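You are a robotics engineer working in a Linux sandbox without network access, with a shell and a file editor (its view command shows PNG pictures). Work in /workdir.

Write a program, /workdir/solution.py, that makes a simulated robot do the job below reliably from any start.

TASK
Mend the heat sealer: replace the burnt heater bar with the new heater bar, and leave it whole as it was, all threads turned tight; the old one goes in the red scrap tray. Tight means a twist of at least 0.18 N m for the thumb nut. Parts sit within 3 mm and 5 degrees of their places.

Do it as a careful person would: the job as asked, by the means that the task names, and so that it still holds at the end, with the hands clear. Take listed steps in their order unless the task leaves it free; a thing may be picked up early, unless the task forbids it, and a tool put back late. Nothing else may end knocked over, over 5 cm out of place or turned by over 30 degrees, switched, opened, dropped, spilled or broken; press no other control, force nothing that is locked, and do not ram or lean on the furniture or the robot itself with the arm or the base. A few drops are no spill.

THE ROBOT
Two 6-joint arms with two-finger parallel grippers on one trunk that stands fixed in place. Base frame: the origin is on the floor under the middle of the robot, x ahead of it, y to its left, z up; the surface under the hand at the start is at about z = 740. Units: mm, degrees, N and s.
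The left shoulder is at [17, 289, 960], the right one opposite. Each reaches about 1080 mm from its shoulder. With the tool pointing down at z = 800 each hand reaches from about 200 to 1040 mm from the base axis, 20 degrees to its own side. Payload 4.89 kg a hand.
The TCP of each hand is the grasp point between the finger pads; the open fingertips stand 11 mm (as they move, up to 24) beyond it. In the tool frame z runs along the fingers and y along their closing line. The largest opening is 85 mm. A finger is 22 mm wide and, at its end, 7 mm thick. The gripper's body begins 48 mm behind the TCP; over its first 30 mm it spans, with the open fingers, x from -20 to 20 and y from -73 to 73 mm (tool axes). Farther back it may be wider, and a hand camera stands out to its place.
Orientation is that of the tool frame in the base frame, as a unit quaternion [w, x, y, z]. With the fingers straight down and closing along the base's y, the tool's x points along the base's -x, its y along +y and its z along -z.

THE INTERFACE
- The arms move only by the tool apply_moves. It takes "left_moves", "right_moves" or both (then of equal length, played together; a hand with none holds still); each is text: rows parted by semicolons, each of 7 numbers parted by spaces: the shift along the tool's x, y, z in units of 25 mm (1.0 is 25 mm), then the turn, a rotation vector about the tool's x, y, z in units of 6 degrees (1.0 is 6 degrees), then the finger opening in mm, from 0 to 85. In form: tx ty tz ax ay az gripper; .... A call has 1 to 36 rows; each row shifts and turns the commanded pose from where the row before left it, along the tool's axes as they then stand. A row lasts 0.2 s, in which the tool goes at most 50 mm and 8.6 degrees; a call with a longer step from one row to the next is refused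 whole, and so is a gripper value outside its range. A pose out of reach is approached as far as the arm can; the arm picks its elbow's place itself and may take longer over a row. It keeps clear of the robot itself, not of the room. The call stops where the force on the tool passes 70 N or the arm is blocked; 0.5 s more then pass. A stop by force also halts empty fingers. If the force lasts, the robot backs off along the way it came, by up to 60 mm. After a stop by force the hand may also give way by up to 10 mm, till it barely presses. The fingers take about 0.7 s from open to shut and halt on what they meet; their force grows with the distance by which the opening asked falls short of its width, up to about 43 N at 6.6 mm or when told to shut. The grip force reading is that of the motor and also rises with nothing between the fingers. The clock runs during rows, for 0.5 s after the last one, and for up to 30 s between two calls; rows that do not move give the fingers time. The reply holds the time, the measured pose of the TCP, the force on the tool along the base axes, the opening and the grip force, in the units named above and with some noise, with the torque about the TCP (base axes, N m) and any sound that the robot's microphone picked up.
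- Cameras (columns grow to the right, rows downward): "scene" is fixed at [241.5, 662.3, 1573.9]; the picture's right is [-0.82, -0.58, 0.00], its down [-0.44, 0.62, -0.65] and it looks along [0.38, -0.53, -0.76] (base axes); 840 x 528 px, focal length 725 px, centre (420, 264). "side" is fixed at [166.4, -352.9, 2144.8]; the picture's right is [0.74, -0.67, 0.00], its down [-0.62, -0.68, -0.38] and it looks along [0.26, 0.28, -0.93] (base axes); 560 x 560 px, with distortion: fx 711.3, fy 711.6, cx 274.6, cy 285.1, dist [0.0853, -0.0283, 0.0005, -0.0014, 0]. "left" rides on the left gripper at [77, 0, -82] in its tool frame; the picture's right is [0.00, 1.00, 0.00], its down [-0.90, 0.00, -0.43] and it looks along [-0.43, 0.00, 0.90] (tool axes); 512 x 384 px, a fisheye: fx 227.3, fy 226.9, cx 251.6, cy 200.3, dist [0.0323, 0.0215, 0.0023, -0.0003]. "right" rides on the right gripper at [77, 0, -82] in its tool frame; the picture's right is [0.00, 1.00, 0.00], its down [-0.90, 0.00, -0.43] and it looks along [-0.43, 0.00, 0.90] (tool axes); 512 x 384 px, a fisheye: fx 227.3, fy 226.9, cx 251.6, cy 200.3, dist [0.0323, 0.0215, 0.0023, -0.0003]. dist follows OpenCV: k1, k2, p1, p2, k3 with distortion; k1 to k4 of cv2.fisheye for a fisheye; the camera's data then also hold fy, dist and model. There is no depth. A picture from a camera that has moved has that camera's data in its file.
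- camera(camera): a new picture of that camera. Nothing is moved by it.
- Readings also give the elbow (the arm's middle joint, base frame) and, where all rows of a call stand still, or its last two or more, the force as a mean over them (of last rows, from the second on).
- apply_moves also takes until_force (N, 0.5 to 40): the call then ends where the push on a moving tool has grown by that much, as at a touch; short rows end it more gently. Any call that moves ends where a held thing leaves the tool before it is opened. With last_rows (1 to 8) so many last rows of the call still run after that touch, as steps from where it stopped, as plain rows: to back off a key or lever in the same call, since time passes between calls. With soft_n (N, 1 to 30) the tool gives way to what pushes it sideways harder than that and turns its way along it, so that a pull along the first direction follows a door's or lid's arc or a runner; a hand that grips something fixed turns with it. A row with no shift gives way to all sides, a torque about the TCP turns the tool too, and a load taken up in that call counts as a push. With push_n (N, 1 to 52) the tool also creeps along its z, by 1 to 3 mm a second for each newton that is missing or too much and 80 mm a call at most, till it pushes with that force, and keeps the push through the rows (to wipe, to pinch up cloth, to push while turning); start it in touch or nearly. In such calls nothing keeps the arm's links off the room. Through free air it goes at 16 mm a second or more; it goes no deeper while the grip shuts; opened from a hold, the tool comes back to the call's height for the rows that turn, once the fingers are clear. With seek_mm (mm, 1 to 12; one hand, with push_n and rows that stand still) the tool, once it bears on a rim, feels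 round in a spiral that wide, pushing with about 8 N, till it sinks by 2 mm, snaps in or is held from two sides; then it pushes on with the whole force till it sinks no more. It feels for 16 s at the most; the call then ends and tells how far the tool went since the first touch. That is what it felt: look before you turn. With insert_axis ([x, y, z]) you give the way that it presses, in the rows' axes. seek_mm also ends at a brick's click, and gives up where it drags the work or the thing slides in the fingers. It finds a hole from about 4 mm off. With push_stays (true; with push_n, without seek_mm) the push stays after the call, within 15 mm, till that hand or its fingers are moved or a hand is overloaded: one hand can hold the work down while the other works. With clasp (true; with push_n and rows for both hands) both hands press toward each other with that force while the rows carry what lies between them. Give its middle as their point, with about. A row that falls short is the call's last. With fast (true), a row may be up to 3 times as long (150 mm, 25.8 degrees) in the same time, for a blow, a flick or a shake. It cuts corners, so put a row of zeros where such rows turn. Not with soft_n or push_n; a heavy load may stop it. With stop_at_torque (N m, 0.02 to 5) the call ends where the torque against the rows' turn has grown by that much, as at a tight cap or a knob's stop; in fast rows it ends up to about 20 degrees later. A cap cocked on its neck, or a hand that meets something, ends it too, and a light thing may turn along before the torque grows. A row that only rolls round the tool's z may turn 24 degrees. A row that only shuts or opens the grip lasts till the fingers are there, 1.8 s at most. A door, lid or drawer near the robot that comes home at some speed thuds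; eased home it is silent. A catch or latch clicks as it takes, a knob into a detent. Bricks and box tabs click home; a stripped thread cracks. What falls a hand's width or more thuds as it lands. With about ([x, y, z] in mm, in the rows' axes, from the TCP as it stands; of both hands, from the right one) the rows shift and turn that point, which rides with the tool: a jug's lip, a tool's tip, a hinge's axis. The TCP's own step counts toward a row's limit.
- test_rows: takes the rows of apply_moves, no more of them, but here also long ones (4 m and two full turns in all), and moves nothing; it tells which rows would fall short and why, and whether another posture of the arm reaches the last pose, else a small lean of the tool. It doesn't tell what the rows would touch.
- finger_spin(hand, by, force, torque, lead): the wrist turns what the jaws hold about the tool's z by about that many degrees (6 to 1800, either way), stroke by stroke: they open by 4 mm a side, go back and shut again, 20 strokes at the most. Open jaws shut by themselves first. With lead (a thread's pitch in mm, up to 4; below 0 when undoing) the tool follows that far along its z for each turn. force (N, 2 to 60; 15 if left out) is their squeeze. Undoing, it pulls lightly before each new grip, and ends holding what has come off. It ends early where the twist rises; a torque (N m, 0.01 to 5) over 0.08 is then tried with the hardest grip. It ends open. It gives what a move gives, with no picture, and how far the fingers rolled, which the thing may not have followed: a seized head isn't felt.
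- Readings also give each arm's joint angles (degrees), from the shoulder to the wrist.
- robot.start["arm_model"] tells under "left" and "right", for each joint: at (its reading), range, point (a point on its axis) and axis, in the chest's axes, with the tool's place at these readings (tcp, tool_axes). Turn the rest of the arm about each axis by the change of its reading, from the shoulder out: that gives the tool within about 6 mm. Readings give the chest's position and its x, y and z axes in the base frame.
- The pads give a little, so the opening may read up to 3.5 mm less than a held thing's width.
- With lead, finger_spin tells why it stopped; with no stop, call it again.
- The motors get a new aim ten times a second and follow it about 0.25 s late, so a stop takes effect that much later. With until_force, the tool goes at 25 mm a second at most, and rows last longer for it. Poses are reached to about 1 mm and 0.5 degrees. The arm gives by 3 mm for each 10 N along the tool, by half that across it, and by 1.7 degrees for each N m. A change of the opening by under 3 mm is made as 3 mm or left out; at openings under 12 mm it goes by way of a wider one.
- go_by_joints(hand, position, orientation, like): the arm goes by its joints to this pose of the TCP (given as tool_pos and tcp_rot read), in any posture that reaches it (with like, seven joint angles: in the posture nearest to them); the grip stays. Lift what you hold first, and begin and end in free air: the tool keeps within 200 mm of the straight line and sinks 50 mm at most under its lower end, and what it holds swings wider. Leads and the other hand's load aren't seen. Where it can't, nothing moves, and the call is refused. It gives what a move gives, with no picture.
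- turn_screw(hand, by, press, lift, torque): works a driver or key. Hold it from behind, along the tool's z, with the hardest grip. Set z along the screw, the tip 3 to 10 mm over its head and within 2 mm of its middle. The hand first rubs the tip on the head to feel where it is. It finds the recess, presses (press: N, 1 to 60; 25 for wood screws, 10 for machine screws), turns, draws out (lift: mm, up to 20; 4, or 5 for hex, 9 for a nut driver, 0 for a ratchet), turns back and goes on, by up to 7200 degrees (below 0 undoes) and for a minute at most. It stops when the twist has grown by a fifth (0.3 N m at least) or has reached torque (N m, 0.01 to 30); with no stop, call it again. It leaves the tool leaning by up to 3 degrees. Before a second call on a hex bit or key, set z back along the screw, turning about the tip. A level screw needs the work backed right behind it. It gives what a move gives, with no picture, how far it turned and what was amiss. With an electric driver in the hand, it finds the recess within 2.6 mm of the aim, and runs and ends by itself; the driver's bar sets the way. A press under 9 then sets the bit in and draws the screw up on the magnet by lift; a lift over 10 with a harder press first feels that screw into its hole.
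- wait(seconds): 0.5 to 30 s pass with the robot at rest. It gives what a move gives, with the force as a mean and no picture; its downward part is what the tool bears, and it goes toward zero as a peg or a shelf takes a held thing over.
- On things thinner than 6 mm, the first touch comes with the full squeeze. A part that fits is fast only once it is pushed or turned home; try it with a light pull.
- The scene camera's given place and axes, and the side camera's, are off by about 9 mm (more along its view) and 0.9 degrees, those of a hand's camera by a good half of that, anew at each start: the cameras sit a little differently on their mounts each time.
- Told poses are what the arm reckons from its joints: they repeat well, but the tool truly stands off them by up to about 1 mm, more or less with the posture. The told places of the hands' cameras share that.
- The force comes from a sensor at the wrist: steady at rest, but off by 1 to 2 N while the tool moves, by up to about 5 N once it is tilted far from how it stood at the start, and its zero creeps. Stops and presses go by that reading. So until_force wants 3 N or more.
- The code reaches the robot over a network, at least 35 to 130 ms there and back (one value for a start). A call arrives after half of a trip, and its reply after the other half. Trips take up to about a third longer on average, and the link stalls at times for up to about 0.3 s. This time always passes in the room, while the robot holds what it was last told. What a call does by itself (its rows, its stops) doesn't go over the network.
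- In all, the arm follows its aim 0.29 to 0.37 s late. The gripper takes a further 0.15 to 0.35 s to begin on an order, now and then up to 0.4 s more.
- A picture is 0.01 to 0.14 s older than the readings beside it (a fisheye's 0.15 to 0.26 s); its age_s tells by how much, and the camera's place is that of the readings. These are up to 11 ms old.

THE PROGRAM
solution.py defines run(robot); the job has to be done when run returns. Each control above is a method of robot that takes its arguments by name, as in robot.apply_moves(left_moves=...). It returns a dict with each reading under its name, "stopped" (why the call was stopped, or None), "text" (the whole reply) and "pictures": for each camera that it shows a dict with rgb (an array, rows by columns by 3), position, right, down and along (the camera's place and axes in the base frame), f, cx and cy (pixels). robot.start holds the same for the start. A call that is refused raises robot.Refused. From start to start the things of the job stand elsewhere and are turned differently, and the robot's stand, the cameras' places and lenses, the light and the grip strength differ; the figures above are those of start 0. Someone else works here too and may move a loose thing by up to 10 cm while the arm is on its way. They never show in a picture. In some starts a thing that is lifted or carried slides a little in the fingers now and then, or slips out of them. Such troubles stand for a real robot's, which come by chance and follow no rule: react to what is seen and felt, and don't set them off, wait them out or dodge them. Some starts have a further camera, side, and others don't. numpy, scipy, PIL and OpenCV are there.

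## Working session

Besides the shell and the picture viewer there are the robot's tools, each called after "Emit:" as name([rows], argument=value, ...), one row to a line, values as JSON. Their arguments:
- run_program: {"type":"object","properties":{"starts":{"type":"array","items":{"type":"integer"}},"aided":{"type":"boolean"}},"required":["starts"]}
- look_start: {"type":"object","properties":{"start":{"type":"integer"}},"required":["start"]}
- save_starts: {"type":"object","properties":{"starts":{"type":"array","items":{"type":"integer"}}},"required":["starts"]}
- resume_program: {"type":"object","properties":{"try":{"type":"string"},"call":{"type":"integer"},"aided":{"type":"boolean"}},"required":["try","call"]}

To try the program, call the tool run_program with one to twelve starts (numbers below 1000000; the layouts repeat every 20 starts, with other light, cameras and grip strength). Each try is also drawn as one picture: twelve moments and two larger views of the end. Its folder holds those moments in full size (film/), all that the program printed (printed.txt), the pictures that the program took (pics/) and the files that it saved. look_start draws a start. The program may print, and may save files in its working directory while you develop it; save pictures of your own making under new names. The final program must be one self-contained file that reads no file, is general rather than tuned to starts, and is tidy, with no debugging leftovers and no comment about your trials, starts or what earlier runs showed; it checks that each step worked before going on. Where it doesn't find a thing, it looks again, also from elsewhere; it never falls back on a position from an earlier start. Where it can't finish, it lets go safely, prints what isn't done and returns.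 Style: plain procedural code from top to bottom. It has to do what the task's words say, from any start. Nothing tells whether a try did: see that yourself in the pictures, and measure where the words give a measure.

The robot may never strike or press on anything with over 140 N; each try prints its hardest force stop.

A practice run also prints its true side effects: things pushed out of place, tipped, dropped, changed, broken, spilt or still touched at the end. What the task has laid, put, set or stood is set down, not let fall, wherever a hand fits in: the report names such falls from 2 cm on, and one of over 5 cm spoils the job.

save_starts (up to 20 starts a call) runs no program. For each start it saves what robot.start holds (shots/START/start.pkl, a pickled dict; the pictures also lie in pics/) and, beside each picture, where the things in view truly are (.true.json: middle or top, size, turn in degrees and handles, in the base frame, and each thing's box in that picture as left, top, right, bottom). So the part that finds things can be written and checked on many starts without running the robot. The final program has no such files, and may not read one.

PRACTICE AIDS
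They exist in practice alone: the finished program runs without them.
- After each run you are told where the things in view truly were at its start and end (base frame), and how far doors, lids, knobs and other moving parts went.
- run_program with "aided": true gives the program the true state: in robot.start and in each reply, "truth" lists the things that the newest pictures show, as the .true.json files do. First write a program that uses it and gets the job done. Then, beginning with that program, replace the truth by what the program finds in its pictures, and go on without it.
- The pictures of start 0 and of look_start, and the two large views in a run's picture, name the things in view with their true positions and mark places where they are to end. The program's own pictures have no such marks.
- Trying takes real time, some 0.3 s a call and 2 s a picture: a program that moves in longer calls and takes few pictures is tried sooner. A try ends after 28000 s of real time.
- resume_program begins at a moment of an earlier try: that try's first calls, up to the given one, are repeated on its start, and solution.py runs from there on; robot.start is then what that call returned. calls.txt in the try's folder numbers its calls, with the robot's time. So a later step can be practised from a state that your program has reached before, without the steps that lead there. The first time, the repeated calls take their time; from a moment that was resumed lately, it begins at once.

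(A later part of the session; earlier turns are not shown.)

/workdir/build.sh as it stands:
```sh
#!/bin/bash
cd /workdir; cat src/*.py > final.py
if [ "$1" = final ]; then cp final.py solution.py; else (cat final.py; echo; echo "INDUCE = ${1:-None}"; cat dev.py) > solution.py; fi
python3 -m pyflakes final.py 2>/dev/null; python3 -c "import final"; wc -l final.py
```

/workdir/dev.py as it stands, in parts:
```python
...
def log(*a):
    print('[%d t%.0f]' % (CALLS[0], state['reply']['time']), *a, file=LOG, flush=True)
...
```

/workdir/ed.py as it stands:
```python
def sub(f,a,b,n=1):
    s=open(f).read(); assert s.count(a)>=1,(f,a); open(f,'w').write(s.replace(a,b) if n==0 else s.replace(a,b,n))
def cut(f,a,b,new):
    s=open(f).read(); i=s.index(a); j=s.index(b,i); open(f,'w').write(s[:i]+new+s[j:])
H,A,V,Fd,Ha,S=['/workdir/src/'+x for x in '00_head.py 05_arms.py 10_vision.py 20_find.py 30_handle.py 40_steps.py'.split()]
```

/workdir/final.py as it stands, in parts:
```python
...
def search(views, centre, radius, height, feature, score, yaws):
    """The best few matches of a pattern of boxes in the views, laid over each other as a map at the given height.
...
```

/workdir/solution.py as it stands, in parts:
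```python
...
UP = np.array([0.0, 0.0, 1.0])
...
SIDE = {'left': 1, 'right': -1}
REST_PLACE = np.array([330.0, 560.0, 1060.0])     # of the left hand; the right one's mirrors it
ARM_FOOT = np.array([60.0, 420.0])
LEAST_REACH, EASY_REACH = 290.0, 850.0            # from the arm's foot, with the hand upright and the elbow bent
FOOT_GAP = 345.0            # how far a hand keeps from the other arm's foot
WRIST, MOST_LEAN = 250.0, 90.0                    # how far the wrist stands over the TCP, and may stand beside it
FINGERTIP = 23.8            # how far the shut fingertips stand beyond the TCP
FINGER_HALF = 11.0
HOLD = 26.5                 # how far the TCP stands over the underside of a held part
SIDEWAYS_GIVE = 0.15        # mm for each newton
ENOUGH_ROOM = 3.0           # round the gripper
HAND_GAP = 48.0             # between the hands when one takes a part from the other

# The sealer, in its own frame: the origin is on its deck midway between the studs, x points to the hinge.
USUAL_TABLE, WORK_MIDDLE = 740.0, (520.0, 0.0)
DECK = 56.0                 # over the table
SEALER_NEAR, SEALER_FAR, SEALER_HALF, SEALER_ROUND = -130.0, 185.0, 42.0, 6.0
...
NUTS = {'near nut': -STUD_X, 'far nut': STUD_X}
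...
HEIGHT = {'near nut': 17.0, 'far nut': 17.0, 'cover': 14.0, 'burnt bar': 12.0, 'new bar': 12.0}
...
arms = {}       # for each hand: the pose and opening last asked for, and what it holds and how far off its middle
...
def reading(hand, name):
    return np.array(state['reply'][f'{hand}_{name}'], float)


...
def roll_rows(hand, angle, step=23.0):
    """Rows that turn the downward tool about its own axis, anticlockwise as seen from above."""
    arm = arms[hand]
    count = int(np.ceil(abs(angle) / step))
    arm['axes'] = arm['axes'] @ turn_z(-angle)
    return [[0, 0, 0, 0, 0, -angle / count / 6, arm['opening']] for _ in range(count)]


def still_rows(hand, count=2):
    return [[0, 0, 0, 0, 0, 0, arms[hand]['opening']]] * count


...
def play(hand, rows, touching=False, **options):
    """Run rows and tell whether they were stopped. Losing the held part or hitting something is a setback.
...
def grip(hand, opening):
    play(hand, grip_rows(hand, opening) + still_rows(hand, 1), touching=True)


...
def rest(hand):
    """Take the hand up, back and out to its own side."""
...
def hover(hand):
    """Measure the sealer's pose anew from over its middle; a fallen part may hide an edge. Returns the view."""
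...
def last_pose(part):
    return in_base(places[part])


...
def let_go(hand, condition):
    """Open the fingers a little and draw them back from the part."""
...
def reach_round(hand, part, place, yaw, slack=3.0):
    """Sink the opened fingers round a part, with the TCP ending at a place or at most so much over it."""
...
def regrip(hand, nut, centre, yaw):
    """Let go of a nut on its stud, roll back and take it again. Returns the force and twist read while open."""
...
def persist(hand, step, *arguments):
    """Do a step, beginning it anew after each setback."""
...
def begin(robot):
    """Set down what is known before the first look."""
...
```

Emit:
run_program(starts=[112,113,114,115,116,117,118,119,123,143,129,120], aided=true)

```text
start 112: the program ran to its end; ended at 1066 s after 500 calls; force stops 0; side effects: none; picture: runs/032_start112/film.png
truly, at the start (base frame, mm): new heater bar middle [668.0, 41.0, 746.0], turned 104.0 degrees; jaw cover middle [580.0, -50.0, 803.0], turned -90.0 degrees; thumb nut middle [495.0, -50.0, 818.0], turned -90.0 degrees; thumb nut middle [665.0, -50.0, 818.0], turned -90.0 degrees; red scrap tray top [590.0, 210.0, 744.0], turned -90.0 degrees; heat sealer arm middle [826.0, -50.0, 986.0], turned to 120.0 degrees (shut 0.0, open 120.0); red scrap tray middle [590.0, 210.0, 755.0], turned -90.0 degrees; returned heat sealer middle [607.0, -50.0, 801.0], turned -90.0 degrees; leaflet middle [843.0, 380.0, 873.0], turned -92.0 degrees
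truly, at the end (base frame, mm): new heater bar middle [580.0, -50.0, 802.0], turned 90.0 degrees; jaw cover middle [579.0, -50.0, 803.0], turned -90.0 degrees; thumb nut middle [495.0, -50.0, 818.0], turned -155.0 degrees; thumb nut middle [665.0, -50.0, 818.0], turned 18.0 degrees; burnt heater bar middle [595.0, 211.0, 750.0], turned -90.0 degrees; red scrap tray top [590.0, 210.0, 744.0], turned -90.0 degrees
truly, parts that move: heat sealer arm turns from 0 (shut) to 120 (open) degrees: 120 at the start, 120 to 120 on the way, 120 at the end
The sealer is mended.
time 1065.5 calls 500

start 113: the program ran to its end; ended at 1025 s after 485 calls; force stops 0; side effects: none; picture: runs/032_start113/film.png
truly, at the start (base frame, mm): new heater bar middle [569.0, -225.0, 746.0], turned -171.0 degrees; jaw cover middle [580.0, 0.0, 803.0], turned -90.0 degrees; thumb nut middle [495.0, 0.0, 818.0], turned -90.0 degrees; thumb nut middle [665.0, 0.0, 818.0], turned -90.0 degrees; red scrap tray top [590.0, 260.0, 744.0], turned -90.0 degrees; red scrap tray middle [590.0, 260.0, 755.0], turned -90.0 degrees; heat sealer arm middle [826.0, 0.0, 986.0], turned to 120.0 degrees (shut 0.0, open 120.0); leaflet middle [879.0, 381.0, 873.0], turned -89.0 degrees; returned heat sealer middle [608.0, 0.0, 801.0], turned -90.0 degrees
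truly, at the end (base frame, mm): new heater bar middle [580.0, 0.0, 802.0], turned -90.0 degrees; jaw cover middle [579.0, 0.0, 803.0], turned -90.0 degrees; thumb nut middle [495.0, 0.0, 818.0], turned -161.0 degrees; thumb nut middle [665.0, 0.0, 818.0], turned 20.0 degrees; burnt heater bar middle [592.0, 260.0, 750.0], turned -90.0 degrees; red scrap tray top [590.0, 260.0, 744.0], turned -90.0 degrees
truly, parts that move: heat sealer arm turns from 0 (shut) to 120 (open) degrees: 120 at the start, 120 to 120 on the way, 120 at the end
The sealer is mended.
time 1024.8 calls 485

start 114: the program ran to its end; ended at 1040 s after 481 calls; force stops 0; side effects: none; picture: runs/032_start114/film.png
truly, at the start (base frame, mm): new heater bar middle [537.0, -112.0, 746.0], turned -83.0 degrees; jaw cover middle [430.0, 0.0, 803.0], turned -90.0 degrees; thumb nut middle [345.0, 0.0, 818.0], turned -90.0 degrees; thumb nut middle [515.0, 0.0, 818.0], turned -90.0 degrees; burnt heater bar middle [430.0, 0.0, 802.0], turned -90.0 degrees; red scrap tray top [440.0, 260.0, 744.0], turned -90.0 degrees; heat sealer arm middle [676.0, 0.0, 986.0], turned to 120.0 degrees (shut 0.0, open 120.0); leaflet middle [765.0, 317.0, 873.0], turned -90.0 degrees; returned heat sealer middle [458.0, 0.0, 801.0], turned -90.0 degrees; red scrap tray middle [440.0, 260.0, 755.0], turned -90.0 degrees; taped carton middle [850.0, -550.0, 810.0], turned -93.0 degrees
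truly, at the end (base frame, mm): new heater bar middle [430.0, -1.0, 802.0], turned -90.0 degrees; jaw cover middle [430.0, -1.0, 803.0], turned -90.0 degrees; thumb nut middle [345.0, 0.0, 818.0], turned 20.0 degrees; thumb nut middle [515.0, 0.0, 818.0], turned -161.0 degrees; burnt heater bar middle [447.0, 264.0, 750.0], turned -90.0 degrees; red scrap tray top [440.0, 260.0, 744.0], turned -90.0 degrees; red scrap tray middle [440.0, 260.0, 755.0], turned -90.0 degrees
truly, parts that move: heat sealer arm turns from 0 (shut) to 120 (open) degrees: 120 at the start, 120 to 120 on the way, 120 at the end
The sealer is mended.
time 1040.2 calls 481

start 115: the program ran to its end; ended at 1121 s after 516 calls; force stops 0; side effects: none; picture: runs/032_start115/film.png
truly, at the start (base frame, mm): new heater bar middle [417.0, -154.0, 746.0], turned 174.0 degrees; jaw cover middle [580.0, -100.0, 803.0], turned -90.0 degrees; thumb nut middle [495.0, -100.0, 818.0], turned -90.0 degrees; thumb nut middle [665.0, -100.0, 818.0], turned -90.0 degrees; red scrap tray top [590.0, 160.0, 744.0], turned -90.0 degrees; red scrap tray middle [590.0, 160.0, 755.0], turned -90.0 degrees; heat sealer arm middle [826.0, -100.0, 986.0], turned to 120.0 degrees (shut 0.0, open 120.0); returned heat sealer middle [608.0, -100.0, 801.0], turned -90.0 degrees
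truly, at the end (base frame, mm): new heater bar middle [580.0, -101.0, 802.0], turned 90.0 degrees; jaw cover middle [580.0, -101.0, 803.0], turned -90.0 degrees; thumb nut middle [495.0, -101.0, 818.0], turned -28.0 degrees; thumb nut middle [665.0, -100.0, 818.0], turned -161.0 degrees; burnt heater bar middle [595.0, 161.0, 750.0], turned -90.0 degrees; red scrap tray top [590.0, 160.0, 744.0], turned -90.0 degrees
truly, parts that move: heat sealer arm turns from 0 (shut) to 120 (open) degrees: 120 at the start, 120 to 120 on the way, 120 at the end
The sealer is mended.
time 1120.7 calls 516

start 116: the program ran to its end; ended at 1010 s after 475 calls; force stops 0; side effects: none; picture: runs/032_start116/film.png
truly, at the start (base frame, mm): new heater bar middle [679.0, -30.0, 746.0], turned 99.0 degrees; jaw cover middle [530.0, 100.0, 803.0], turned -90.0 degrees; thumb nut middle [445.0, 100.0, 818.0], turned -90.0 degrees; thumb nut middle [615.0, 100.0, 818.0], turned -90.0 degrees; red scrap tray top [540.0, 360.0, 744.0], turned -90.0 degrees; heat sealer arm middle [776.0, 100.0, 986.0], turned to 120.0 degrees (shut 0.0, open 120.0); returned heat sealer middle [558.0, 100.0, 801.0], turned -90.0 degrees; red scrap tray middle [540.0, 360.0, 755.0], turned -90.0 degrees; leaflet middle [914.0, 298.0, 873.0], turned -84.0 degrees
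truly, at the end (base frame, mm): new heater bar middle [530.0, 100.0, 802.0], turned 90.0 degrees; jaw cover middle [529.0, 100.0, 803.0], turned -90.0 degrees; thumb nut middle [445.0, 100.0, 818.0], turned -149.0 degrees; thumb nut middle [615.0, 100.0, 818.0], turned -164.0 degrees; burnt heater bar middle [545.0, 361.0, 750.0], turned -90.0 degrees; red scrap tray top [540.0, 360.0, 744.0], turned -90.0 degrees; red scrap tray middle [540.0, 360.0, 755.0], turned -90.0 degrees
truly, parts that move: heat sealer arm turns from 0 (shut) to 120 (open) degrees: 120 at the start, 120 to 120 on the way, 120 at the end
The sealer is mended.
time 1010.2 calls 475

start 117: the program ran to its end; ended at 1001 s after 486 calls; force stops 0; side effects: none; picture: runs/032_start117/film.png
truly, at the start (base frame, mm): new heater bar middle [533.0, -212.0, 746.0], turned 77.0 degrees; jaw cover middle [530.0, -50.0, 803.0], turned -90.0 degrees; thumb nut middle [445.0, -50.0, 818.0], turned -90.0 degrees; thumb nut middle [615.0, -50.0, 818.0], turned -90.0 degrees; red scrap tray top [540.0, 210.0, 744.0], turned -90.0 degrees; leaflet middle [817.0, 317.0, 873.0], turned -99.0 degrees; heat sealer arm middle [776.0, -50.0, 986.0], turned to 120.0 degrees (shut 0.0, open 120.0); red scrap tray middle [540.0, 210.0, 755.0], turned -90.0 degrees; returned heat sealer middle [557.0, -50.0, 801.0], turned -90.0 degrees
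truly, at the end (base frame, mm): new heater bar middle [530.0, -50.0, 802.0], turned 90.0 degrees; jaw cover middle [529.0, -51.0, 803.0], turned -90.0 degrees; thumb nut middle [445.0, -51.0, 818.0], turned -164.0 degrees; thumb nut middle [615.0, -50.0, 818.0], turned -165.0 degrees; burnt heater bar middle [548.0, 214.0, 750.0], turned -90.0 degrees; red scrap tray top [540.0, 210.0, 744.0], turned -90.0 degrees
truly, parts that move: heat sealer arm turns from 0 (shut) to 120 (open) degrees: 120 at the start, 120 to 120 on the way, 120 at the end
Setback: the fingers did not get down round the new bar.
The sealer is mended.
time 1000.6 calls 486

start 118: the program ran to its end; ended at 1043 s after 486 calls; force stops 0; side effects: none; picture: runs/032_start118/film.png
truly, at the start (base frame, mm): new heater bar middle [619.0, -359.0, 746.0], turned 68.0 degrees; jaw cover middle [530.0, -100.0, 803.0], turned -90.0 degrees; thumb nut middle [445.0, -100.0, 818.0], turned -90.0 degrees; thumb nut middle [615.0, -100.0, 818.0], turned -90.0 degrees; burnt heater bar middle [530.0, -100.0, 802.0], turned -90.0 degrees; red scrap tray top [540.0, 160.0, 744.0], turned -90.0 degrees; heat sealer arm middle [776.0, -100.0, 986.0], turned to 120.0 degrees (shut 0.0, open 120.0); red scrap tray middle [540.0, 160.0, 755.0], turned -90.0 degrees; returned heat sealer middle [557.0, -100.0, 801.0], turned -90.0 degrees; taped carton middle [950.0, -650.0, 810.0], turned -93.0 degrees; leaflet middle [809.0, 298.0, 873.0], turned -92.0 degrees
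truly, at the end (base frame, mm): new heater bar middle [530.0, -100.0, 802.0], turned 90.0 degrees; jaw cover middle [529.0, -101.0, 803.0], turned -90.0 degrees; thumb nut middle [444.0, -100.0, 818.0], turned -162.0 degrees; thumb nut middle [614.0, -100.0, 818.0], turned 19.0 degrees; burnt heater bar middle [544.0, 161.0, 750.0], turned -90.0 degrees; red scrap tray top [540.0, 160.0, 744.0], turned -90.0 degrees
truly, parts that move: heat sealer arm turns from 0 (shut) to 120 (open) degrees: 120 at the start, 120 to 120 on the way, 120 at the end
The sealer is mended.
time 1043.2 calls 486

start 119: the program ran to its end; ended at 1043 s after 476 calls; force stops 0; side effects: none; picture: runs/032_start119/film.png
truly, at the start (base frame, mm): new heater bar middle [601.0, -113.0, 746.0], turned -61.0 degrees; jaw cover middle [530.0, 100.0, 803.0], turned -90.0 degrees; thumb nut middle [445.0, 100.0, 818.0], turned -90.0 degrees; thumb nut middle [615.0, 100.0, 818.0], turned -90.0 degrees; red scrap tray top [540.0, 360.0, 744.0], turned -90.0 degrees; heat sealer arm middle [776.0, 100.0, 986.0], turned to 120.0 degrees (shut 0.0, open 120.0); returned heat sealer middle [558.0, 100.0, 801.0], turned -90.0 degrees; red scrap tray middle [540.0, 360.0, 755.0], turned -90.0 degrees
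truly, at the end (base frame, mm): new heater bar middle [530.0, 100.0, 802.0], turned -90.0 degrees; jaw cover middle [530.0, 100.0, 803.0], turned -90.0 degrees; thumb nut middle [445.0, 100.0, 818.0], turned -170.0 degrees; thumb nut middle [615.0, 100.0, 818.0], turned 157.0 degrees; burnt heater bar middle [544.0, 365.0, 750.0], turned -90.0 degrees; red scrap tray top [540.0, 360.0, 744.0], turned -90.0 degrees; red scrap tray middle [540.0, 360.0, 755.0], turned -90.0 degrees
truly, parts that move: heat sealer arm turns from 0 (shut) to 120 (open) degrees: 120 at the start, 120 to 120 on the way, 120 at the end
The sealer is mended.
time 1042.6 calls 476

start 123: the program ran to its end; ended at 1072 s after 484 calls; force stops 0; side effects: none; picture: runs/032_start123/film.png
truly, at the start (base frame, mm): new heater bar middle [375.0, -281.0, 746.0], turned 180.0 degrees; jaw cover middle [430.0, -100.0, 803.0], turned -90.0 degrees; thumb nut middle [345.0, -100.0, 818.0], turned -90.0 degrees; thumb nut middle [515.0, -100.0, 818.0], turned -90.0 degrees; red scrap tray top [440.0, 160.0, 744.0], turned -90.0 degrees; heat sealer arm middle [676.0, -100.0, 986.0], turned to 120.0 degrees (shut 0.0, open 120.0); leaflet middle [728.0, 181.0, 873.0], turned -99.0 degrees; red scrap tray middle [440.0, 160.0, 755.0], turned -90.0 degrees; returned heat sealer middle [457.0, -100.0, 801.0], turned -90.0 degrees
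truly, at the end (base frame, mm): new heater bar middle [429.0, -101.0, 802.0], turned 90.0 degrees; jaw cover middle [429.0, -100.0, 803.0], turned -90.0 degrees; thumb nut middle [344.0, -101.0, 818.0], turned -164.0 degrees; thumb nut middle [514.0, -101.0, 818.0], turned 15.0 degrees; burnt heater bar middle [445.0, 160.0, 750.0], turned -90.0 degrees; red scrap tray top [440.0, 160.0, 744.0], turned -90.0 degrees
truly, parts that move: heat sealer arm turns from 0 (shut) to 120 (open) degrees: 120 at the start, 120 to 120 on the way, 120 at the end
The sealer is mended.
time 1071.7 calls 484

start 143: the program ran to its end; ended at 1031 s after 490 calls; force stops 0; side effects: none; picture: runs/032_start143/film.png
truly, at the start (base frame, mm): new heater bar middle [375.0, -281.0, 746.0], turned 180.0 degrees; jaw cover middle [430.0, -100.0, 803.0], turned -90.0 degrees; thumb nut middle [345.0, -100.0, 818.0], turned -90.0 degrees; thumb nut middle [515.0, -100.0, 818.0], turned -90.0 degrees; red scrap tray top [440.0, 160.0, 744.0], turned -90.0 degrees; heat sealer arm middle [676.0, -100.0, 986.0], turned to 120.0 degrees (shut 0.0, open 120.0); leaflet middle [728.0, 181.0, 873.0], turned -99.0 degrees; red scrap tray middle [440.0, 160.0, 755.0], turned -90.0 degrees; returned heat sealer middle [458.0, -100.0, 801.0], turned -90.0 degrees
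truly, at the end (base frame, mm): new heater bar middle [430.0, -100.0, 802.0], turned 90.0 degrees; jaw cover middle [429.0, -100.0, 803.0], turned -90.0 degrees; thumb nut middle [345.0, -100.0, 818.0], turned -23.0 degrees; thumb nut middle [515.0, -100.0, 818.0], turned 158.0 degrees; burnt heater bar middle [445.0, 166.0, 750.0], turned -90.0 degrees; red scrap tray top [440.0, 160.0, 744.0], turned -90.0 degrees
truly, parts that move: heat sealer arm turns from 0 (shut) to 120 (open) degrees: 120 at the start, 120 to 120 on the way, 120 at the end
The sealer is mended.
time 1031.3 calls 490

start 129: the program ran to its end; ended at 1051 s after 485 calls; force stops 0; side effects: none; picture: runs/032_start129/film.png
truly, at the start (base frame, mm): new heater bar middle [458.0, -103.0, 746.0], turned -74.0 degrees; jaw cover middle [430.0, 50.0, 803.0], turned -90.0 degrees; thumb nut middle [345.0, 50.0, 818.0], turned -90.0 degrees; thumb nut middle [515.0, 50.0, 818.0], turned -90.0 degrees; burnt heater bar middle [430.0, 50.0, 802.0], turned -90.0 degrees; red scrap tray top [440.0, 310.0, 744.0], turned -90.0 degrees; heat sealer arm middle [676.0, 50.0, 986.0], turned to 120.0 degrees (shut 0.0, open 120.0); leaflet middle [785.0, 259.0, 873.0], turned -104.0 degrees; returned heat sealer middle [458.0, 50.0, 801.0], turned -90.0 degrees; red scrap tray middle [440.0, 310.0, 755.0], turned -90.0 degrees; taped carton middle [850.0, -500.0, 810.0], turned -93.0 degrees
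truly, at the end (base frame, mm): new heater bar middle [430.0, 50.0, 802.0], turned -90.0 degrees; jaw cover middle [430.0, 50.0, 803.0], turned -90.0 degrees; thumb nut middle [345.0, 50.0, 818.0], turned 21.0 degrees; thumb nut middle [515.0, 50.0, 818.0], turned -161.0 degrees; burnt heater bar middle [443.0, 311.0, 750.0], turned -90.0 degrees; red scrap tray top [440.0, 310.0, 744.0], turned -90.0 degrees; red scrap tray middle [440.0, 310.0, 755.0], turned -90.0 degrees
truly, parts that move: heat sealer arm turns from 0 (shut) to 120 (open) degrees: 120 at the start, 120 to 120 on the way, 120 at the end
The sealer is mended.
time 1050.9 calls 485

start 120: the program ran to its end; ended at 1039 s after 482 calls; force stops 0; side effects: none; picture: runs/032_start120/film.png
truly, at the start (base frame, mm): new heater bar middle [484.0, -267.0, 746.0], turned 135.0 degrees; jaw cover middle [530.0, -100.0, 803.0], turned -90.0 degrees; thumb nut middle [445.0, -100.0, 818.0], turned -90.0 degrees; thumb nut middle [615.0, -100.0, 818.0], turned -90.0 degrees; red scrap tray top [540.0, 160.0, 744.0], turned -90.0 degrees; heat sealer arm middle [776.0, -100.0, 986.0], turned to 120.0 degrees (shut 0.0, open 120.0); red scrap tray middle [540.0, 160.0, 755.0], turned -90.0 degrees; returned heat sealer middle [557.0, -100.0, 801.0], turned -90.0 degrees
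truly, at the end (base frame, mm): new heater bar middle [529.0, -100.0, 802.0], turned 90.0 degrees; jaw cover middle [530.0, -100.0, 803.0], turned -90.0 degrees; thumb nut middle [445.0, -100.0, 818.0], turned 18.0 degrees; thumb nut middle [615.0, -100.0, 818.0], turned -160.0 degrees; burnt heater bar middle [545.0, 164.0, 750.0], turned -90.0 degrees; red scrap tray top [540.0, 160.0, 744.0], turned -90.0 degrees
truly, parts that move: heat sealer arm turns from 0 (shut) to 120 (open) degrees: 120 at the start, 120 to 120 on the way, 120 at the end
The sealer is mended.
time 1038.8 calls 482
```

```bash
cd /workdir && python3 - <<'E'
import re
for run in ('032_start143','032_start119','032_start115','032_start120'):
    on=False
    for l in open(f'runs/{run}/log.txt'):
        if '>> tighten' in l: on=True; T=[]; z=l.split('(right,')[1].strip()
        elif on and 'tighten' in l: on=False; print(run,'zero',z,' '.join(T),l.split('->')[1].strip())
        elif on:
            m=re.search(r'T \[.*?, .*?, (.*?)\]',l)
            if m: T.append(m[1].replace('0.','.'))
E
```

```text
032_start143 zero 0.01) .03 .14 .06 .15 .16 .12 .18 .1 .3 .27 .29 .35 .3 .17 .22 .1 .36 True
032_start143 zero 0.01) .13 .14 .12 .2 .24 .27 .03 .1 .01 .13 .39 .44 True
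032_start119 zero 0.00) .14 .19 .17 .28 .3 .26 .37 True
032_start119 zero -0.01) .07 .12 .15 .21 .22 .26 .19 -.07 .01 .22 .22 .24 .25 .23 .09 .09 .3 .3 True
032_start115 zero 0.02) .1 .18 .23 .24 .18 .24 .29 .26 .1 -.08 .15 .22 .29 .1 .17 .12 .17 .38 .26 .23 .21 .19 .32 True
032_start115 zero 0.02) .05 .07 .09 .09 .17 .12 .26 .29 .35 .27 .24 .15 .12 .09 .33 True
032_start120 zero -0.01) .08 .06 .08 .16 .15 .09 .22 .23 .23 .22 .18 .26 .19 .18 .29 .3 True
032_start120 zero 0.01) .09 .13 .16 .08 .02 .15 .2 .36 .3 .4 True
```

```bash
cd /workdir && cat > exp_undo.py <<'E'

def _run(robot):
    begin.__globals__['first_guesses'] = lambda p: [np.array([530., -100.])]
    begin(robot)
    h = 'right'
    arms[h]['opening'] = 45; arms['left']['opening'] = 45
    persist(h, bring_in)
    for nut in NUTS:
        grip(h, 35); hover(h)
        start, centre = -45, last_pose(nut)[:3] + (HOLD - HEIGHT[nut] + 0.5) * UP
        reach_round(h, nut, centre, start)
        _, zero = regrip(h, nut, centre, start)
        T = []
        for _ in range(30):
            play(h, roll_rows(h, 1.5) + still_rows(h, 3), touching=True)
            T.append('%.2f' % (zero - reading(h, 'torque')[2]))
        print(nut, ' '.join(T).replace('0.', '.'))
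        let_go(h, 'fitted')
    rest(h)
E
./build.sh && cat exp_undo.py >> solution.py
```

```text
1621 final.py
```

Emit:
resume_program(try="032_start120", call=482, aided=true)

```text
start 120: the program ran to its end; ended at 1212 s after 100 calls; force stops 0; side effects: none; picture: runs/033_start120/film.png
truly, at the start (base frame, mm): new heater bar middle [484.0, -267.0, 746.0], turned 135.0 degrees; jaw cover middle [530.0, -100.0, 803.0], turned -90.0 degrees; thumb nut middle [445.0, -100.0, 818.0], turned -90.0 degrees; thumb nut middle [615.0, -100.0, 818.0], turned -90.0 degrees; red scrap tray top [540.0, 160.0, 744.0], turned -90.0 degrees; heat sealer arm middle [776.0, -100.0, 986.0], turned to 120.0 degrees (shut 0.0, open 120.0); red scrap tray middle [540.0, 160.0, 755.0], turned -90.0 degrees; returned heat sealer middle [557.0, -100.0, 801.0], turned -90.0 degrees
truly, at the end (base frame, mm): new heater bar middle [529.0, -100.0, 802.0], turned 90.0 degrees; jaw cover middle [530.0, -100.0, 803.0], turned -90.0 degrees; thumb nut middle [445.0, -100.0, 818.0], turned 41.0 degrees; thumb nut middle [615.0, -100.0, 818.0], turned -138.0 degrees; burnt heater bar middle [545.0, 164.0, 750.0], turned -90.0 degrees; red scrap tray top [540.0, 160.0, 744.0], turned -90.0 degrees
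truly, parts that move: heat sealer arm turns from 0 (shut) to 120 (open) degrees: 120 at the start, 120 to 120 on the way, 120 at the end
near nut .20 .23 .22 .14 .16 .15 .09 .02 .02 .09 .01 .05 .04 .12 .14 .20 .23 .26 .15 .13 .13 .08 .22 .06 .15 .18 .16 .10 .04 .02
far nut .17 .25 .19 .20 .18 .17 .22 .10 .16 .15 .24 .21 .01 .06 .06 .06 .16 .12 .20 .13 .21 .20 .09 .10 .09 .22 .10 .24 .09 .05
time 1212.2 calls 100
```

Emit:
resume_program(try="032_start120", call=1, aided=true)

```text
start 120: the program ran to its end; ended at 177 s after 102 calls; force stops 0; side effects: none; picture: runs/034_start120/film.png
truly, at the start (base frame, mm): new heater bar middle [484.0, -267.0, 746.0], turned 135.0 degrees; jaw cover middle [530.0, -100.0, 803.0], turned -90.0 degrees; thumb nut middle [445.0, -100.0, 818.0], turned -90.0 degrees; thumb nut middle [615.0, -100.0, 818.0], turned -90.0 degrees; red scrap tray top [540.0, 160.0, 744.0], turned -90.0 degrees; heat sealer arm middle [776.0, -100.0, 986.0], turned to 120.0 degrees (shut 0.0, open 120.0); red scrap tray middle [540.0, 160.0, 755.0], turned -90.0 degrees; returned heat sealer middle [557.0, -100.0, 801.0], turned -90.0 degrees
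truly, at the end (base frame, mm): new heater bar middle [484.0, -267.0, 746.0], turned 135.0 degrees; jaw cover middle [530.0, -100.0, 803.0], turned -90.0 degrees; thumb nut middle [445.0, -100.0, 818.0], turned -45.0 degrees; thumb nut middle [615.0, -100.0, 818.0], turned -45.0 degrees; red scrap tray top [540.0, 160.0, 744.0], turned -90.0 degrees
truly, parts that move: heat sealer arm turns from 0 (shut) to 120 (open) degrees: 120 at the start, 120 to 120 on the way, 120 at the end
near nut -.01 .05 .04 .02 .01 .04 .03 .02 .04 .03 .03 .00 .02 -.01 .05 .02 .01 .01 -.02 .03 .03 .01 .02 .00 -.01 .02 .02 -.02 -.01 .02
far nut .02 .03 .03 .02 .02 .04 .01 .05 .04 .01 .02 .04 .03 .04 .03 .04 .04 .01 .04 .04 .04 .03 .03 .04 .02 .00 .01 .01 .04 .04
time 176.8 calls 102
```

```bash
cd /workdir && grep -il "crack" runs/0[23]*/log.txt | head; python3 - <<'E'
from ed import *
cut(H,"REST_PLACE =","# The sealer, in its own",'''REST_PLACE = np.array([330.0, 560.0, 1060.0])     # of the left hand; the right one's mirrors it
ARM_FOOT = np.array([60.0, 420.0])                # of the left arm, seen from above
LEAST_REACH = 290.0         # from the arm's foot, with the hand upright
EASY_REACH = 850.0          # from the arm's foot, with the elbow still bent
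FOOT_GAP = 345.0            # how far a hand keeps from the other arm's foot
WRIST = 250.0               # how far the wrist stands behind the TCP
MOST_LEAN = 90.0            # how far beside the TCP the wrist may stand
FINGERTIP = 23.8            # how far the shut fingertips stand beyond the TCP
FINGER_HALF = 11.0
HOLD = 26.5                 # how far the TCP stands over the underside of a held part
SIDEWAYS_GIVE = 0.15        # mm for each newton
ENOUGH_ROOM = 3.0           # round the gripper
HAND_GAP = 48.0             # between the hands when one takes a part from the other

''')
E
./build.sh final; awk 'length>120{print FILENAME":"FNR": "length}' solution.py; grep -n -i "trial\|debug\|open(\|pickle\|truth\|start [0-9]" solution.py; sed -n 32,66p solution.py; rm -rf src_v3; cp -r src src_v3
```

```text
1623 final.py
639:        steps = least_squares(lambda trial: np.r_[gaps(trial)[good], 0.4 * trial], steps,

# The sealer, in its own frame: the origin is on its deck midway between the studs, x points to the hinge.
USUAL_TABLE, WORK_MIDDLE = 740.0, (520.0, 0.0)
DECK = 56.0                 # over the table
SEALER_NEAR, SEALER_FAR, SEALER_HALF, SEALER_ROUND = -130.0, 185.0, 42.0, 6.0
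STUD_X, STUD_TIP, THREAD, PITCH = 85.0, 24.0, 4.8, 0.8
LANE = 29.0                 # how far beside its stud a nut waits
ASIDE = 130.0               # how far beside the sealer's axis a bar or the cover waits
ACROSS = 115.0              # how far toward the hinge a hand may go when its arm reaches across the sealer
CARRY = 66.0                # height of the TCP at which a held part clears the studs and nuts
SEALER_BOXES = [((-130, -42, -56), (185, 42, 0)), ((140, -30, 0), (190, 30, 70)),
                ((165, -25, 70), (260, 25, 170)), ((215, -25, 170), (330, 25, 300))]

# The parts.
NUTS = {'near nut': -STUD_X, 'far nut': STUD_X}
WIDTH = {'near nut': 25.6, 'far nut': 25.6, 'cover': 22.2, 'burnt bar': 16.0, 'new bar': 16.0}
HEIGHT = {'near nut': 17.0, 'far nut': 17.0, 'cover': 14.0, 'burnt bar': 12.0, 'new bar': 12.0}
LENGTH = 194.0
NUT_STRAY, STRIP_STRAY = 450.0, 170.0                       # how far a fall may take a nut, and a bar or the cover
HEATER_SIZE, TAPE_SIZE = (151.0, 3.9), (136.4, 19.5)
BAR_HOLE, COVER_HOLE, NUT_BORE = 3.3, 3.6, 2.8               # radii
NUT_BODY = [(12.8, 0.0, -10.7), (6.0, -10.7, -17.0)]        # radius, top and bottom of its head and its boss
NUT_RESTS = (0, 42, 90, 180)                                # the tilts at which it can lie
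HEAD_MIDDLE = np.array([0.0, 0.0, -5.35])
TRAY_SIZE, TRAY_FLOOR = np.array([250.0, 110.0, 30.0]), 4.0

# Turning the nuts.
STROKE = 180.0
SEATED_TWIST, LEAST_TWIST, TIGHT_TWIST = 0.12, 0.23, 0.29

# Pictures.
PATTERN_REACH = 180
USUAL_WOOD = (160, 135, 102)
EDGE_STRENGTH = 2.5
GOOD_FIT, HALF_HIDDEN_FIT = 0.55, 0.35
```

Emit:
run_program(starts=[203,212,213,214,215,216,217,218,219,200,209,206])

```text
start 203: the program ran to its end; ended at 1026 s after 482 calls; force stops 0; side effects: none; picture: runs/035_start203/film.png
truly, at the start (base frame, mm): new heater bar middle [375.0, -281.0, 746.0], turned 180.0 degrees; jaw cover middle [430.0, -100.0, 803.0], turned -90.0 degrees; thumb nut middle [345.0, -100.0, 818.0], turned -90.0 degrees; thumb nut middle [515.0, -100.0, 818.0], turned -90.0 degrees; burnt heater bar middle [430.0, -100.0, 802.0], turned -90.0 degrees; red scrap tray top [440.0, 160.0, 744.0], turned -90.0 degrees; heat sealer arm middle [676.0, -100.0, 986.0], turned to 120.0 degrees (shut 0.0, open 120.0); leaflet middle [728.0, 181.0, 873.0], turned -99.0 degrees; red scrap tray middle [440.0, 160.0, 755.0], turned -90.0 degrees; returned heat sealer middle [458.0, -100.0, 801.0], turned -90.0 degrees
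truly, at the end (base frame, mm): new heater bar middle [428.0, -101.0, 802.0], turned 90.0 degrees; jaw cover middle [428.0, -101.0, 803.0], turned -90.0 degrees; thumb nut middle [344.0, -100.0, 818.0], turned 17.0 degrees; thumb nut middle [514.0, -101.0, 818.0], turned 19.0 degrees; burnt heater bar middle [444.0, 165.0, 750.0], turned -90.0 degrees; red scrap tray top [440.0, 160.0, 744.0], turned -90.0 degrees
truly, parts that move: heat sealer arm turns from 0 (shut) to 120 (open) degrees: 120 at the start, 120 to 120 on the way, 120 at the end
The sealer is mended.

start 212: the program ran to its end; ended at 1058 s after 516 calls; force stops 0; side effects: none; picture: runs/035_start212/film.png
truly, at the start (base frame, mm): new heater bar middle [668.0, 41.0, 746.0], turned 104.0 degrees; jaw cover middle [580.0, -50.0, 803.0], turned -90.0 degrees; thumb nut middle [495.0, -50.0, 818.0], turned -90.0 degrees; thumb nut middle [665.0, -50.0, 818.0], turned -90.0 degrees; burnt heater bar middle [580.0, -50.0, 802.0], turned -90.0 degrees; red scrap tray top [590.0, 210.0, 744.0], turned -90.0 degrees; heat sealer arm middle [826.0, -50.0, 986.0], turned to 120.0 degrees (shut 0.0, open 120.0); red scrap tray middle [590.0, 210.0, 755.0], turned -90.0 degrees; leaflet middle [843.0, 380.0, 873.0], turned -92.0 degrees; returned heat sealer middle [607.0, -50.0, 801.0], turned -90.0 degrees
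truly, at the end (base frame, mm): new heater bar middle [580.0, -51.0, 802.0], turned 90.0 degrees; jaw cover middle [580.0, -51.0, 803.0], turned -90.0 degrees; thumb nut middle [495.0, -50.0, 818.0], turned -28.0 degrees; thumb nut middle [665.0, -50.0, 818.0], turned -151.0 degrees; burnt heater bar middle [594.0, 211.0, 750.0], turned -90.0 degrees; red scrap tray top [590.0, 210.0, 744.0], turned -90.0 degrees
truly, parts that move: heat sealer arm turns from 0 (shut) to 120 (open) degrees: 120 at the start, 120 to 120 on the way, 120 at the end
The sealer is mended.

start 213: the program ran to its end; ended at 1059 s after 474 calls; force stops 0; side effects: none; picture: runs/035_start213/film.png
truly, at the start (base frame, mm): new heater bar middle [569.0, -225.0, 746.0], turned -171.0 degrees; jaw cover middle [580.0, 0.0, 803.0], turned -90.0 degrees; thumb nut middle [495.0, 0.0, 818.0], turned -90.0 degrees; thumb nut middle [665.0, 0.0, 818.0], turned -90.0 degrees; red scrap tray top [590.0, 260.0, 744.0], turned -90.0 degrees; red scrap tray middle [590.0, 260.0, 755.0], turned -90.0 degrees; heat sealer arm middle [826.0, 0.0, 986.0], turned to 120.0 degrees (shut 0.0, open 120.0); returned heat sealer middle [608.0, 0.0, 801.0], turned -90.0 degrees; leaflet middle [879.0, 381.0, 873.0], turned -89.0 degrees
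truly, at the end (base frame, mm): new heater bar middle [579.0, 0.0, 802.0], turned -90.0 degrees; jaw cover middle [579.0, 0.0, 803.0], turned -90.0 degrees; thumb nut middle [495.0, 0.0, 818.0], turned 29.0 degrees; thumb nut middle [665.0, 0.0, 818.0], turned -162.0 degrees; burnt heater bar middle [592.0, 264.0, 750.0], turned -90.0 degrees; red scrap tray top [590.0, 260.0, 744.0], turned -90.0 degrees
truly, parts that move: heat sealer arm turns from 0 (shut) to 120 (open) degrees: 120 at the start, 120 to 120 on the way, 120 at the end
The sealer is mended.

start 214: the program ran to its end; ended at 1031 s after 478 calls; force stops 0; side effects: none; picture: runs/035_start214/film.png
truly, at the start (base frame, mm): new heater bar middle [537.0, -112.0, 746.0], turned -83.0 degrees; jaw cover middle [430.0, 0.0, 803.0], turned -90.0 degrees; thumb nut middle [345.0, 0.0, 818.0], turned -90.0 degrees; thumb nut middle [515.0, 0.0, 818.0], turned -90.0 degrees; burnt heater bar middle [430.0, 0.0, 802.0], turned -90.0 degrees; red scrap tray top [440.0, 260.0, 744.0], turned -90.0 degrees; heat sealer arm middle [676.0, 0.0, 986.0], turned to 120.0 degrees (shut 0.0, open 120.0); red scrap tray middle [440.0, 260.0, 755.0], turned -90.0 degrees; leaflet middle [765.0, 317.0, 873.0], turned -90.0 degrees; returned heat sealer middle [458.0, 0.0, 801.0], turned -90.0 degrees; taped carton middle [850.0, -550.0, 810.0], turned -93.0 degrees
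truly, at the end (base frame, mm): new heater bar middle [429.0, 0.0, 802.0], turned -90.0 degrees; jaw cover middle [430.0, 0.0, 803.0], turned -90.0 degrees; thumb nut middle [345.0, 0.0, 818.0], turned -173.0 degrees; thumb nut middle [515.0, -1.0, 818.0], turned 18.0 degrees; burnt heater bar middle [445.0, 260.0, 750.0], turned -90.0 degrees; red scrap tray top [440.0, 260.0, 744.0], turned -90.0 degrees; red scrap tray middle [440.0, 260.0, 755.0], turned -90.0 degrees
truly, parts that move: heat sealer arm turns from 0 (shut) to 120 (open) degrees: 120 at the start, 120 to 120 on the way, 120 at the end
The sealer is mended.

start 215: the program ran to its end; ended at 1083 s after 499 calls; force stops 0; side effects: none; picture: runs/035_start215/film.png
truly, at the start (base frame, mm): new heater bar middle [417.0, -154.0, 746.0], turned 174.0 degrees; jaw cover middle [580.0, -100.0, 803.0], turned -90.0 degrees; thumb nut middle [495.0, -100.0, 818.0], turned -90.0 degrees; thumb nut middle [665.0, -100.0, 818.0], turned -90.0 degrees; red scrap tray top [590.0, 160.0, 744.0], turned -90.0 degrees; red scrap tray middle [590.0, 160.0, 755.0], turned -90.0 degrees; returned heat sealer middle [607.0, -100.0, 801.0], turned -90.0 degrees; heat sealer arm middle [826.0, -100.0, 986.0], turned to 120.0 degrees (shut 0.0, open 120.0)
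truly, at the end (base frame, mm): new heater bar middle [580.0, -100.0, 802.0], turned 90.0 degrees; jaw cover middle [579.0, -100.0, 803.0], turned -90.0 degrees; thumb nut middle [494.0, -100.0, 818.0], turned 19.0 degrees; thumb nut middle [664.0, -101.0, 818.0], turned -165.0 degrees; burnt heater bar middle [593.0, 160.0, 750.0], turned -90.0 degrees; red scrap tray top [590.0, 160.0, 744.0], turned -90.0 degrees
truly, parts that move: heat sealer arm turns from 0 (shut) to 120 (open) degrees: 120 at the start, 120 to 120 on the way, 120 at the end
The sealer is mended.

start 216: the program ran to its end; ended at 1024 s after 470 calls; force stops 0; side effects: none; picture: runs/035_start216/film.png
truly, at the start (base frame, mm): new heater bar middle [679.0, -30.0, 746.0], turned 99.0 degrees; jaw cover middle [530.0, 100.0, 803.0], turned -90.0 degrees; thumb nut middle [445.0, 100.0, 818.0], turned -90.0 degrees; thumb nut middle [615.0, 100.0, 818.0], turned -90.0 degrees; red scrap tray top [540.0, 360.0, 744.0], turned -90.0 degrees; red scrap tray middle [540.0, 360.0, 755.0], turned -90.0 degrees; heat sealer arm middle [776.0, 100.0, 986.0], turned to 120.0 degrees (shut 0.0, open 120.0); returned heat sealer middle [558.0, 100.0, 801.0], turned -90.0 degrees; leaflet middle [914.0, 298.0, 873.0], turned -84.0 degrees
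truly, at the end (base frame, mm): new heater bar middle [530.0, 99.0, 802.0], turned 90.0 degrees; jaw cover middle [530.0, 99.0, 803.0], turned -90.0 degrees; thumb nut middle [445.0, 100.0, 818.0], turned -155.0 degrees; thumb nut middle [615.0, 100.0, 818.0], turned -160.0 degrees; burnt heater bar middle [545.0, 365.0, 750.0], turned -90.0 degrees; red scrap tray top [540.0, 360.0, 744.0], turned -90.0 degrees; red scrap tray middle [540.0, 360.0, 755.0], turned -90.0 degrees
truly, parts that move: heat sealer arm turns from 0 (shut) to 120 (open) degrees: 120 at the start, 120 to 120 on the way, 120 at the end
The sealer is mended.

start 217: the program ran to its end; ended at 1075 s after 493 calls; force stops 0; side effects: none; picture: runs/035_start217/film.png
truly, at the start (base frame, mm): new heater bar middle [533.0, -212.0, 746.0], turned 77.0 degrees; jaw cover middle [530.0, -50.0, 803.0], turned -90.0 degrees; thumb nut middle [445.0, -50.0, 818.0], turned -90.0 degrees; thumb nut middle [615.0, -50.0, 818.0], turned -90.0 degrees; burnt heater bar middle [530.0, -50.0, 802.0], turned -90.0 degrees; red scrap tray top [540.0, 210.0, 744.0], turned -90.0 degrees; heat sealer arm middle [776.0, -50.0, 986.0], turned to 120.0 degrees (shut 0.0, open 120.0); red scrap tray middle [540.0, 210.0, 755.0], turned -90.0 degrees; leaflet middle [817.0, 317.0, 873.0], turned -99.0 degrees; returned heat sealer middle [557.0, -50.0, 801.0], turned -90.0 degrees; taped carton middle [950.0, -600.0, 810.0], turned -93.0 degrees
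truly, at the end (base frame, mm): new heater bar middle [530.0, -51.0, 802.0], turned 90.0 degrees; jaw cover middle [529.0, -50.0, 803.0], turned -90.0 degrees; thumb nut middle [445.0, -51.0, 818.0], turned 157.0 degrees; thumb nut middle [615.0, -50.0, 818.0], turned -163.0 degrees; burnt heater bar middle [544.0, 212.0, 750.0], turned -90.0 degrees; red scrap tray top [540.0, 210.0, 744.0], turned -90.0 degrees
truly, parts that move: heat sealer arm turns from 0 (shut) to 120 (open) degrees: 120 at the start, 120 to 120 on the way, 120 at the end
The sealer is mended.

start 218: the program ran to its end; ended at 1034 s after 476 calls; force stops 0; side effects: none; picture: runs/035_start218/film.png
truly, at the start (base frame, mm): new heater bar middle [619.0, -358.0, 746.0], turned 68.0 degrees; jaw cover middle [530.0, -100.0, 803.0], turned -90.0 degrees; thumb nut middle [445.0, -100.0, 818.0], turned -90.0 degrees; thumb nut middle [615.0, -100.0, 818.0], turned -90.0 degrees; red scrap tray top [540.0, 160.0, 744.0], turned -90.0 degrees; red scrap tray middle [540.0, 160.0, 755.0], turned -90.0 degrees; leaflet middle [809.0, 299.0, 873.0], turned -92.0 degrees; heat sealer arm middle [776.0, -100.0, 986.0], turned to 120.0 degrees (shut 0.0, open 120.0); returned heat sealer middle [558.0, -100.0, 801.0], turned -90.0 degrees
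truly, at the end (base frame, mm): new heater bar middle [529.0, -101.0, 802.0], turned 90.0 degrees; jaw cover middle [529.0, -101.0, 803.0], turned -90.0 degrees; thumb nut middle [444.0, -101.0, 818.0], turned -154.0 degrees; thumb nut middle [614.0, -100.0, 818.0], turned -162.0 degrees; burnt heater bar middle [543.0, 160.0, 750.0], turned -90.0 degrees; red scrap tray top [540.0, 160.0, 744.0], turned -90.0 degrees
truly, parts that move: heat sealer arm turns from 0 (shut) to 120 (open) degrees: 120 at the start, 120 to 120 on the way, 120 at the end
The sealer is mended.

start 219: the program ran to its end; ended at 1078 s after 506 calls; force stops 0; side effects: none; picture: runs/035_start219/film.png
truly, at the start (base frame, mm): new heater bar middle [601.0, -113.0, 746.0], turned -61.0 degrees; jaw cover middle [530.0, 100.0, 803.0], turned -90.0 degrees; thumb nut middle [445.0, 100.0, 818.0], turned -90.0 degrees; thumb nut middle [615.0, 100.0, 818.0], turned -90.0 degrees; red scrap tray top [540.0, 360.0, 744.0], turned -90.0 degrees; red scrap tray middle [540.0, 360.0, 755.0], turned -90.0 degrees; heat sealer arm middle [776.0, 100.0, 986.0], turned to 120.0 degrees (shut 0.0, open 120.0); returned heat sealer middle [558.0, 100.0, 801.0], turned -90.0 degrees; leaflet middle [854.0, 493.0, 873.0], turned -86.0 degrees
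truly, at the end (base frame, mm): new heater bar middle [530.0, 100.0, 802.0], turned -90.0 degrees; jaw cover middle [530.0, 99.0, 803.0], turned -90.0 degrees; thumb nut middle [445.0, 100.0, 818.0], turned 20.0 degrees; thumb nut middle [615.0, 100.0, 818.0], turned 152.0 degrees; burnt heater bar middle [545.0, 360.0, 750.0], turned -90.0 degrees; red scrap tray top [540.0, 360.0, 744.0], turned -90.0 degrees; red scrap tray middle [540.0, 360.0, 755.0], turned -90.0 degrees
truly, parts that move: heat sealer arm turns from 0 (shut) to 120 (open) degrees: 120 at the start, 120 to 120 on the way, 120 at the end
The sealer is mended.

start 200: the program ran to its end; ended at 1327 s after 584 calls; force stops 0; side effects: none; picture: runs/035_start200/film.png
truly, at the start (base frame, mm): new heater bar middle [484.0, -267.0, 746.0], turned 135.0 degrees; jaw cover middle [530.0, -100.0, 803.0], turned -90.0 degrees; thumb nut middle [445.0, -100.0, 818.0], turned -90.0 degrees; thumb nut middle [615.0, -100.0, 818.0], turned -90.0 degrees; red scrap tray top [540.0, 160.0, 744.0], turned -90.0 degrees; heat sealer arm middle [776.0, -100.0, 986.0], turned to 120.0 degrees (shut 0.0, open 120.0); returned heat sealer middle [557.0, -100.0, 801.0], turned -90.0 degrees; red scrap tray middle [540.0, 160.0, 755.0], turned -90.0 degrees; leaflet middle [881.0, 263.0, 873.0], turned -87.0 degrees
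truly, at the end (base frame, mm): new heater bar middle [529.0, -100.0, 802.0], turned 90.0 degrees; jaw cover middle [530.0, -100.0, 803.0], turned -90.0 degrees; thumb nut middle [444.0, -101.0, 818.0], turned -173.0 degrees; thumb nut middle [614.0, -100.0, 818.0], turned -160.0 degrees; burnt heater bar middle [546.0, 163.0, 750.0], turned -90.0 degrees; red scrap tray top [540.0, 160.0, 744.0], turned -90.0 degrees
truly, parts that move: heat sealer arm turns from 0 (shut) to 120 (open) degrees: 120 at the start, 120 to 120 on the way, 120 at the end
Setback: the new bar slipped out of the fingers.
The sealer is mended.

start 209: the program ran to its end; ended at 1022 s after 484 calls; force stops 0; side effects: none; picture: runs/035_start209/film.png
truly, at the start (base frame, mm): new heater bar middle [458.0, -103.0, 746.0], turned -74.0 degrees; jaw cover middle [430.0, 50.0, 803.0], turned -90.0 degrees; thumb nut middle [345.0, 50.0, 818.0], turned -90.0 degrees; thumb nut middle [515.0, 50.0, 818.0], turned -90.0 degrees; burnt heater bar middle [430.0, 50.0, 802.0], turned -90.0 degrees; red scrap tray top [440.0, 310.0, 744.0], turned -90.0 degrees; heat sealer arm middle [676.0, 50.0, 986.0], turned to 120.0 degrees (shut 0.0, open 120.0); leaflet middle [785.0, 259.0, 873.0], turned -104.0 degrees; returned heat sealer middle [458.0, 50.0, 801.0], turned -90.0 degrees; red scrap tray middle [440.0, 310.0, 755.0], turned -90.0 degrees
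truly, at the end (base frame, mm): new heater bar middle [429.0, 49.0, 802.0], turned -90.0 degrees; jaw cover middle [429.0, 49.0, 803.0], turned -90.0 degrees; thumb nut middle [345.0, 50.0, 818.0], turned 20.0 degrees; thumb nut middle [515.0, 50.0, 818.0], turned 20.0 degrees; burnt heater bar middle [448.0, 311.0, 750.0], turned -90.0 degrees; red scrap tray top [440.0, 310.0, 744.0], turned -90.0 degrees; red scrap tray middle [440.0, 310.0, 755.0], turned -90.0 degrees
truly, parts that move: heat sealer arm turns from 0 (shut) to 120 (open) degrees: 120 at the start, 120 to 120 on the way, 120 at the end
The sealer is mended.

start 206: the program ran to its end; ended at 1068 s after 503 calls; force stops 0; side effects: none; picture: runs/035_start206/film.png
truly, at the start (base frame, mm): new heater bar middle [552.0, -104.0, 746.0], turned 35.0 degrees; jaw cover middle [530.0, 50.0, 803.0], turned -90.0 degrees; thumb nut middle [445.0, 50.0, 818.0], turned -90.0 degrees; thumb nut middle [615.0, 50.0, 818.0], turned -90.0 degrees; red scrap tray top [540.0, 310.0, 744.0], turned -90.0 degrees; leaflet middle [868.0, 410.0, 873.0], turned -99.0 degrees; heat sealer arm middle [776.0, 50.0, 986.0], turned to 120.0 degrees (shut 0.0, open 120.0); red scrap tray middle [540.0, 310.0, 755.0], turned -90.0 degrees; returned heat sealer middle [558.0, 50.0, 801.0], turned -90.0 degrees
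truly, at the end (base frame, mm): new heater bar middle [531.0, 49.0, 802.0], turned 90.0 degrees; jaw cover middle [530.0, 50.0, 803.0], turned -90.0 degrees; thumb nut middle [445.0, 50.0, 818.0], turned 21.0 degrees; thumb nut middle [615.0, 50.0, 818.0], turned -163.0 degrees; burnt heater bar middle [546.0, 312.0, 750.0], turned -90.0 degrees; red scrap tray top [540.0, 310.0, 744.0], turned -90.0 degrees
truly, parts that move: heat sealer arm turns from 0 (shut) to 120 (open) degrees: 120 at the start, 120 to 120 on the way, 120 at the end
Setback: the fingers did not get down round the new bar.
The sealer is mended.
```

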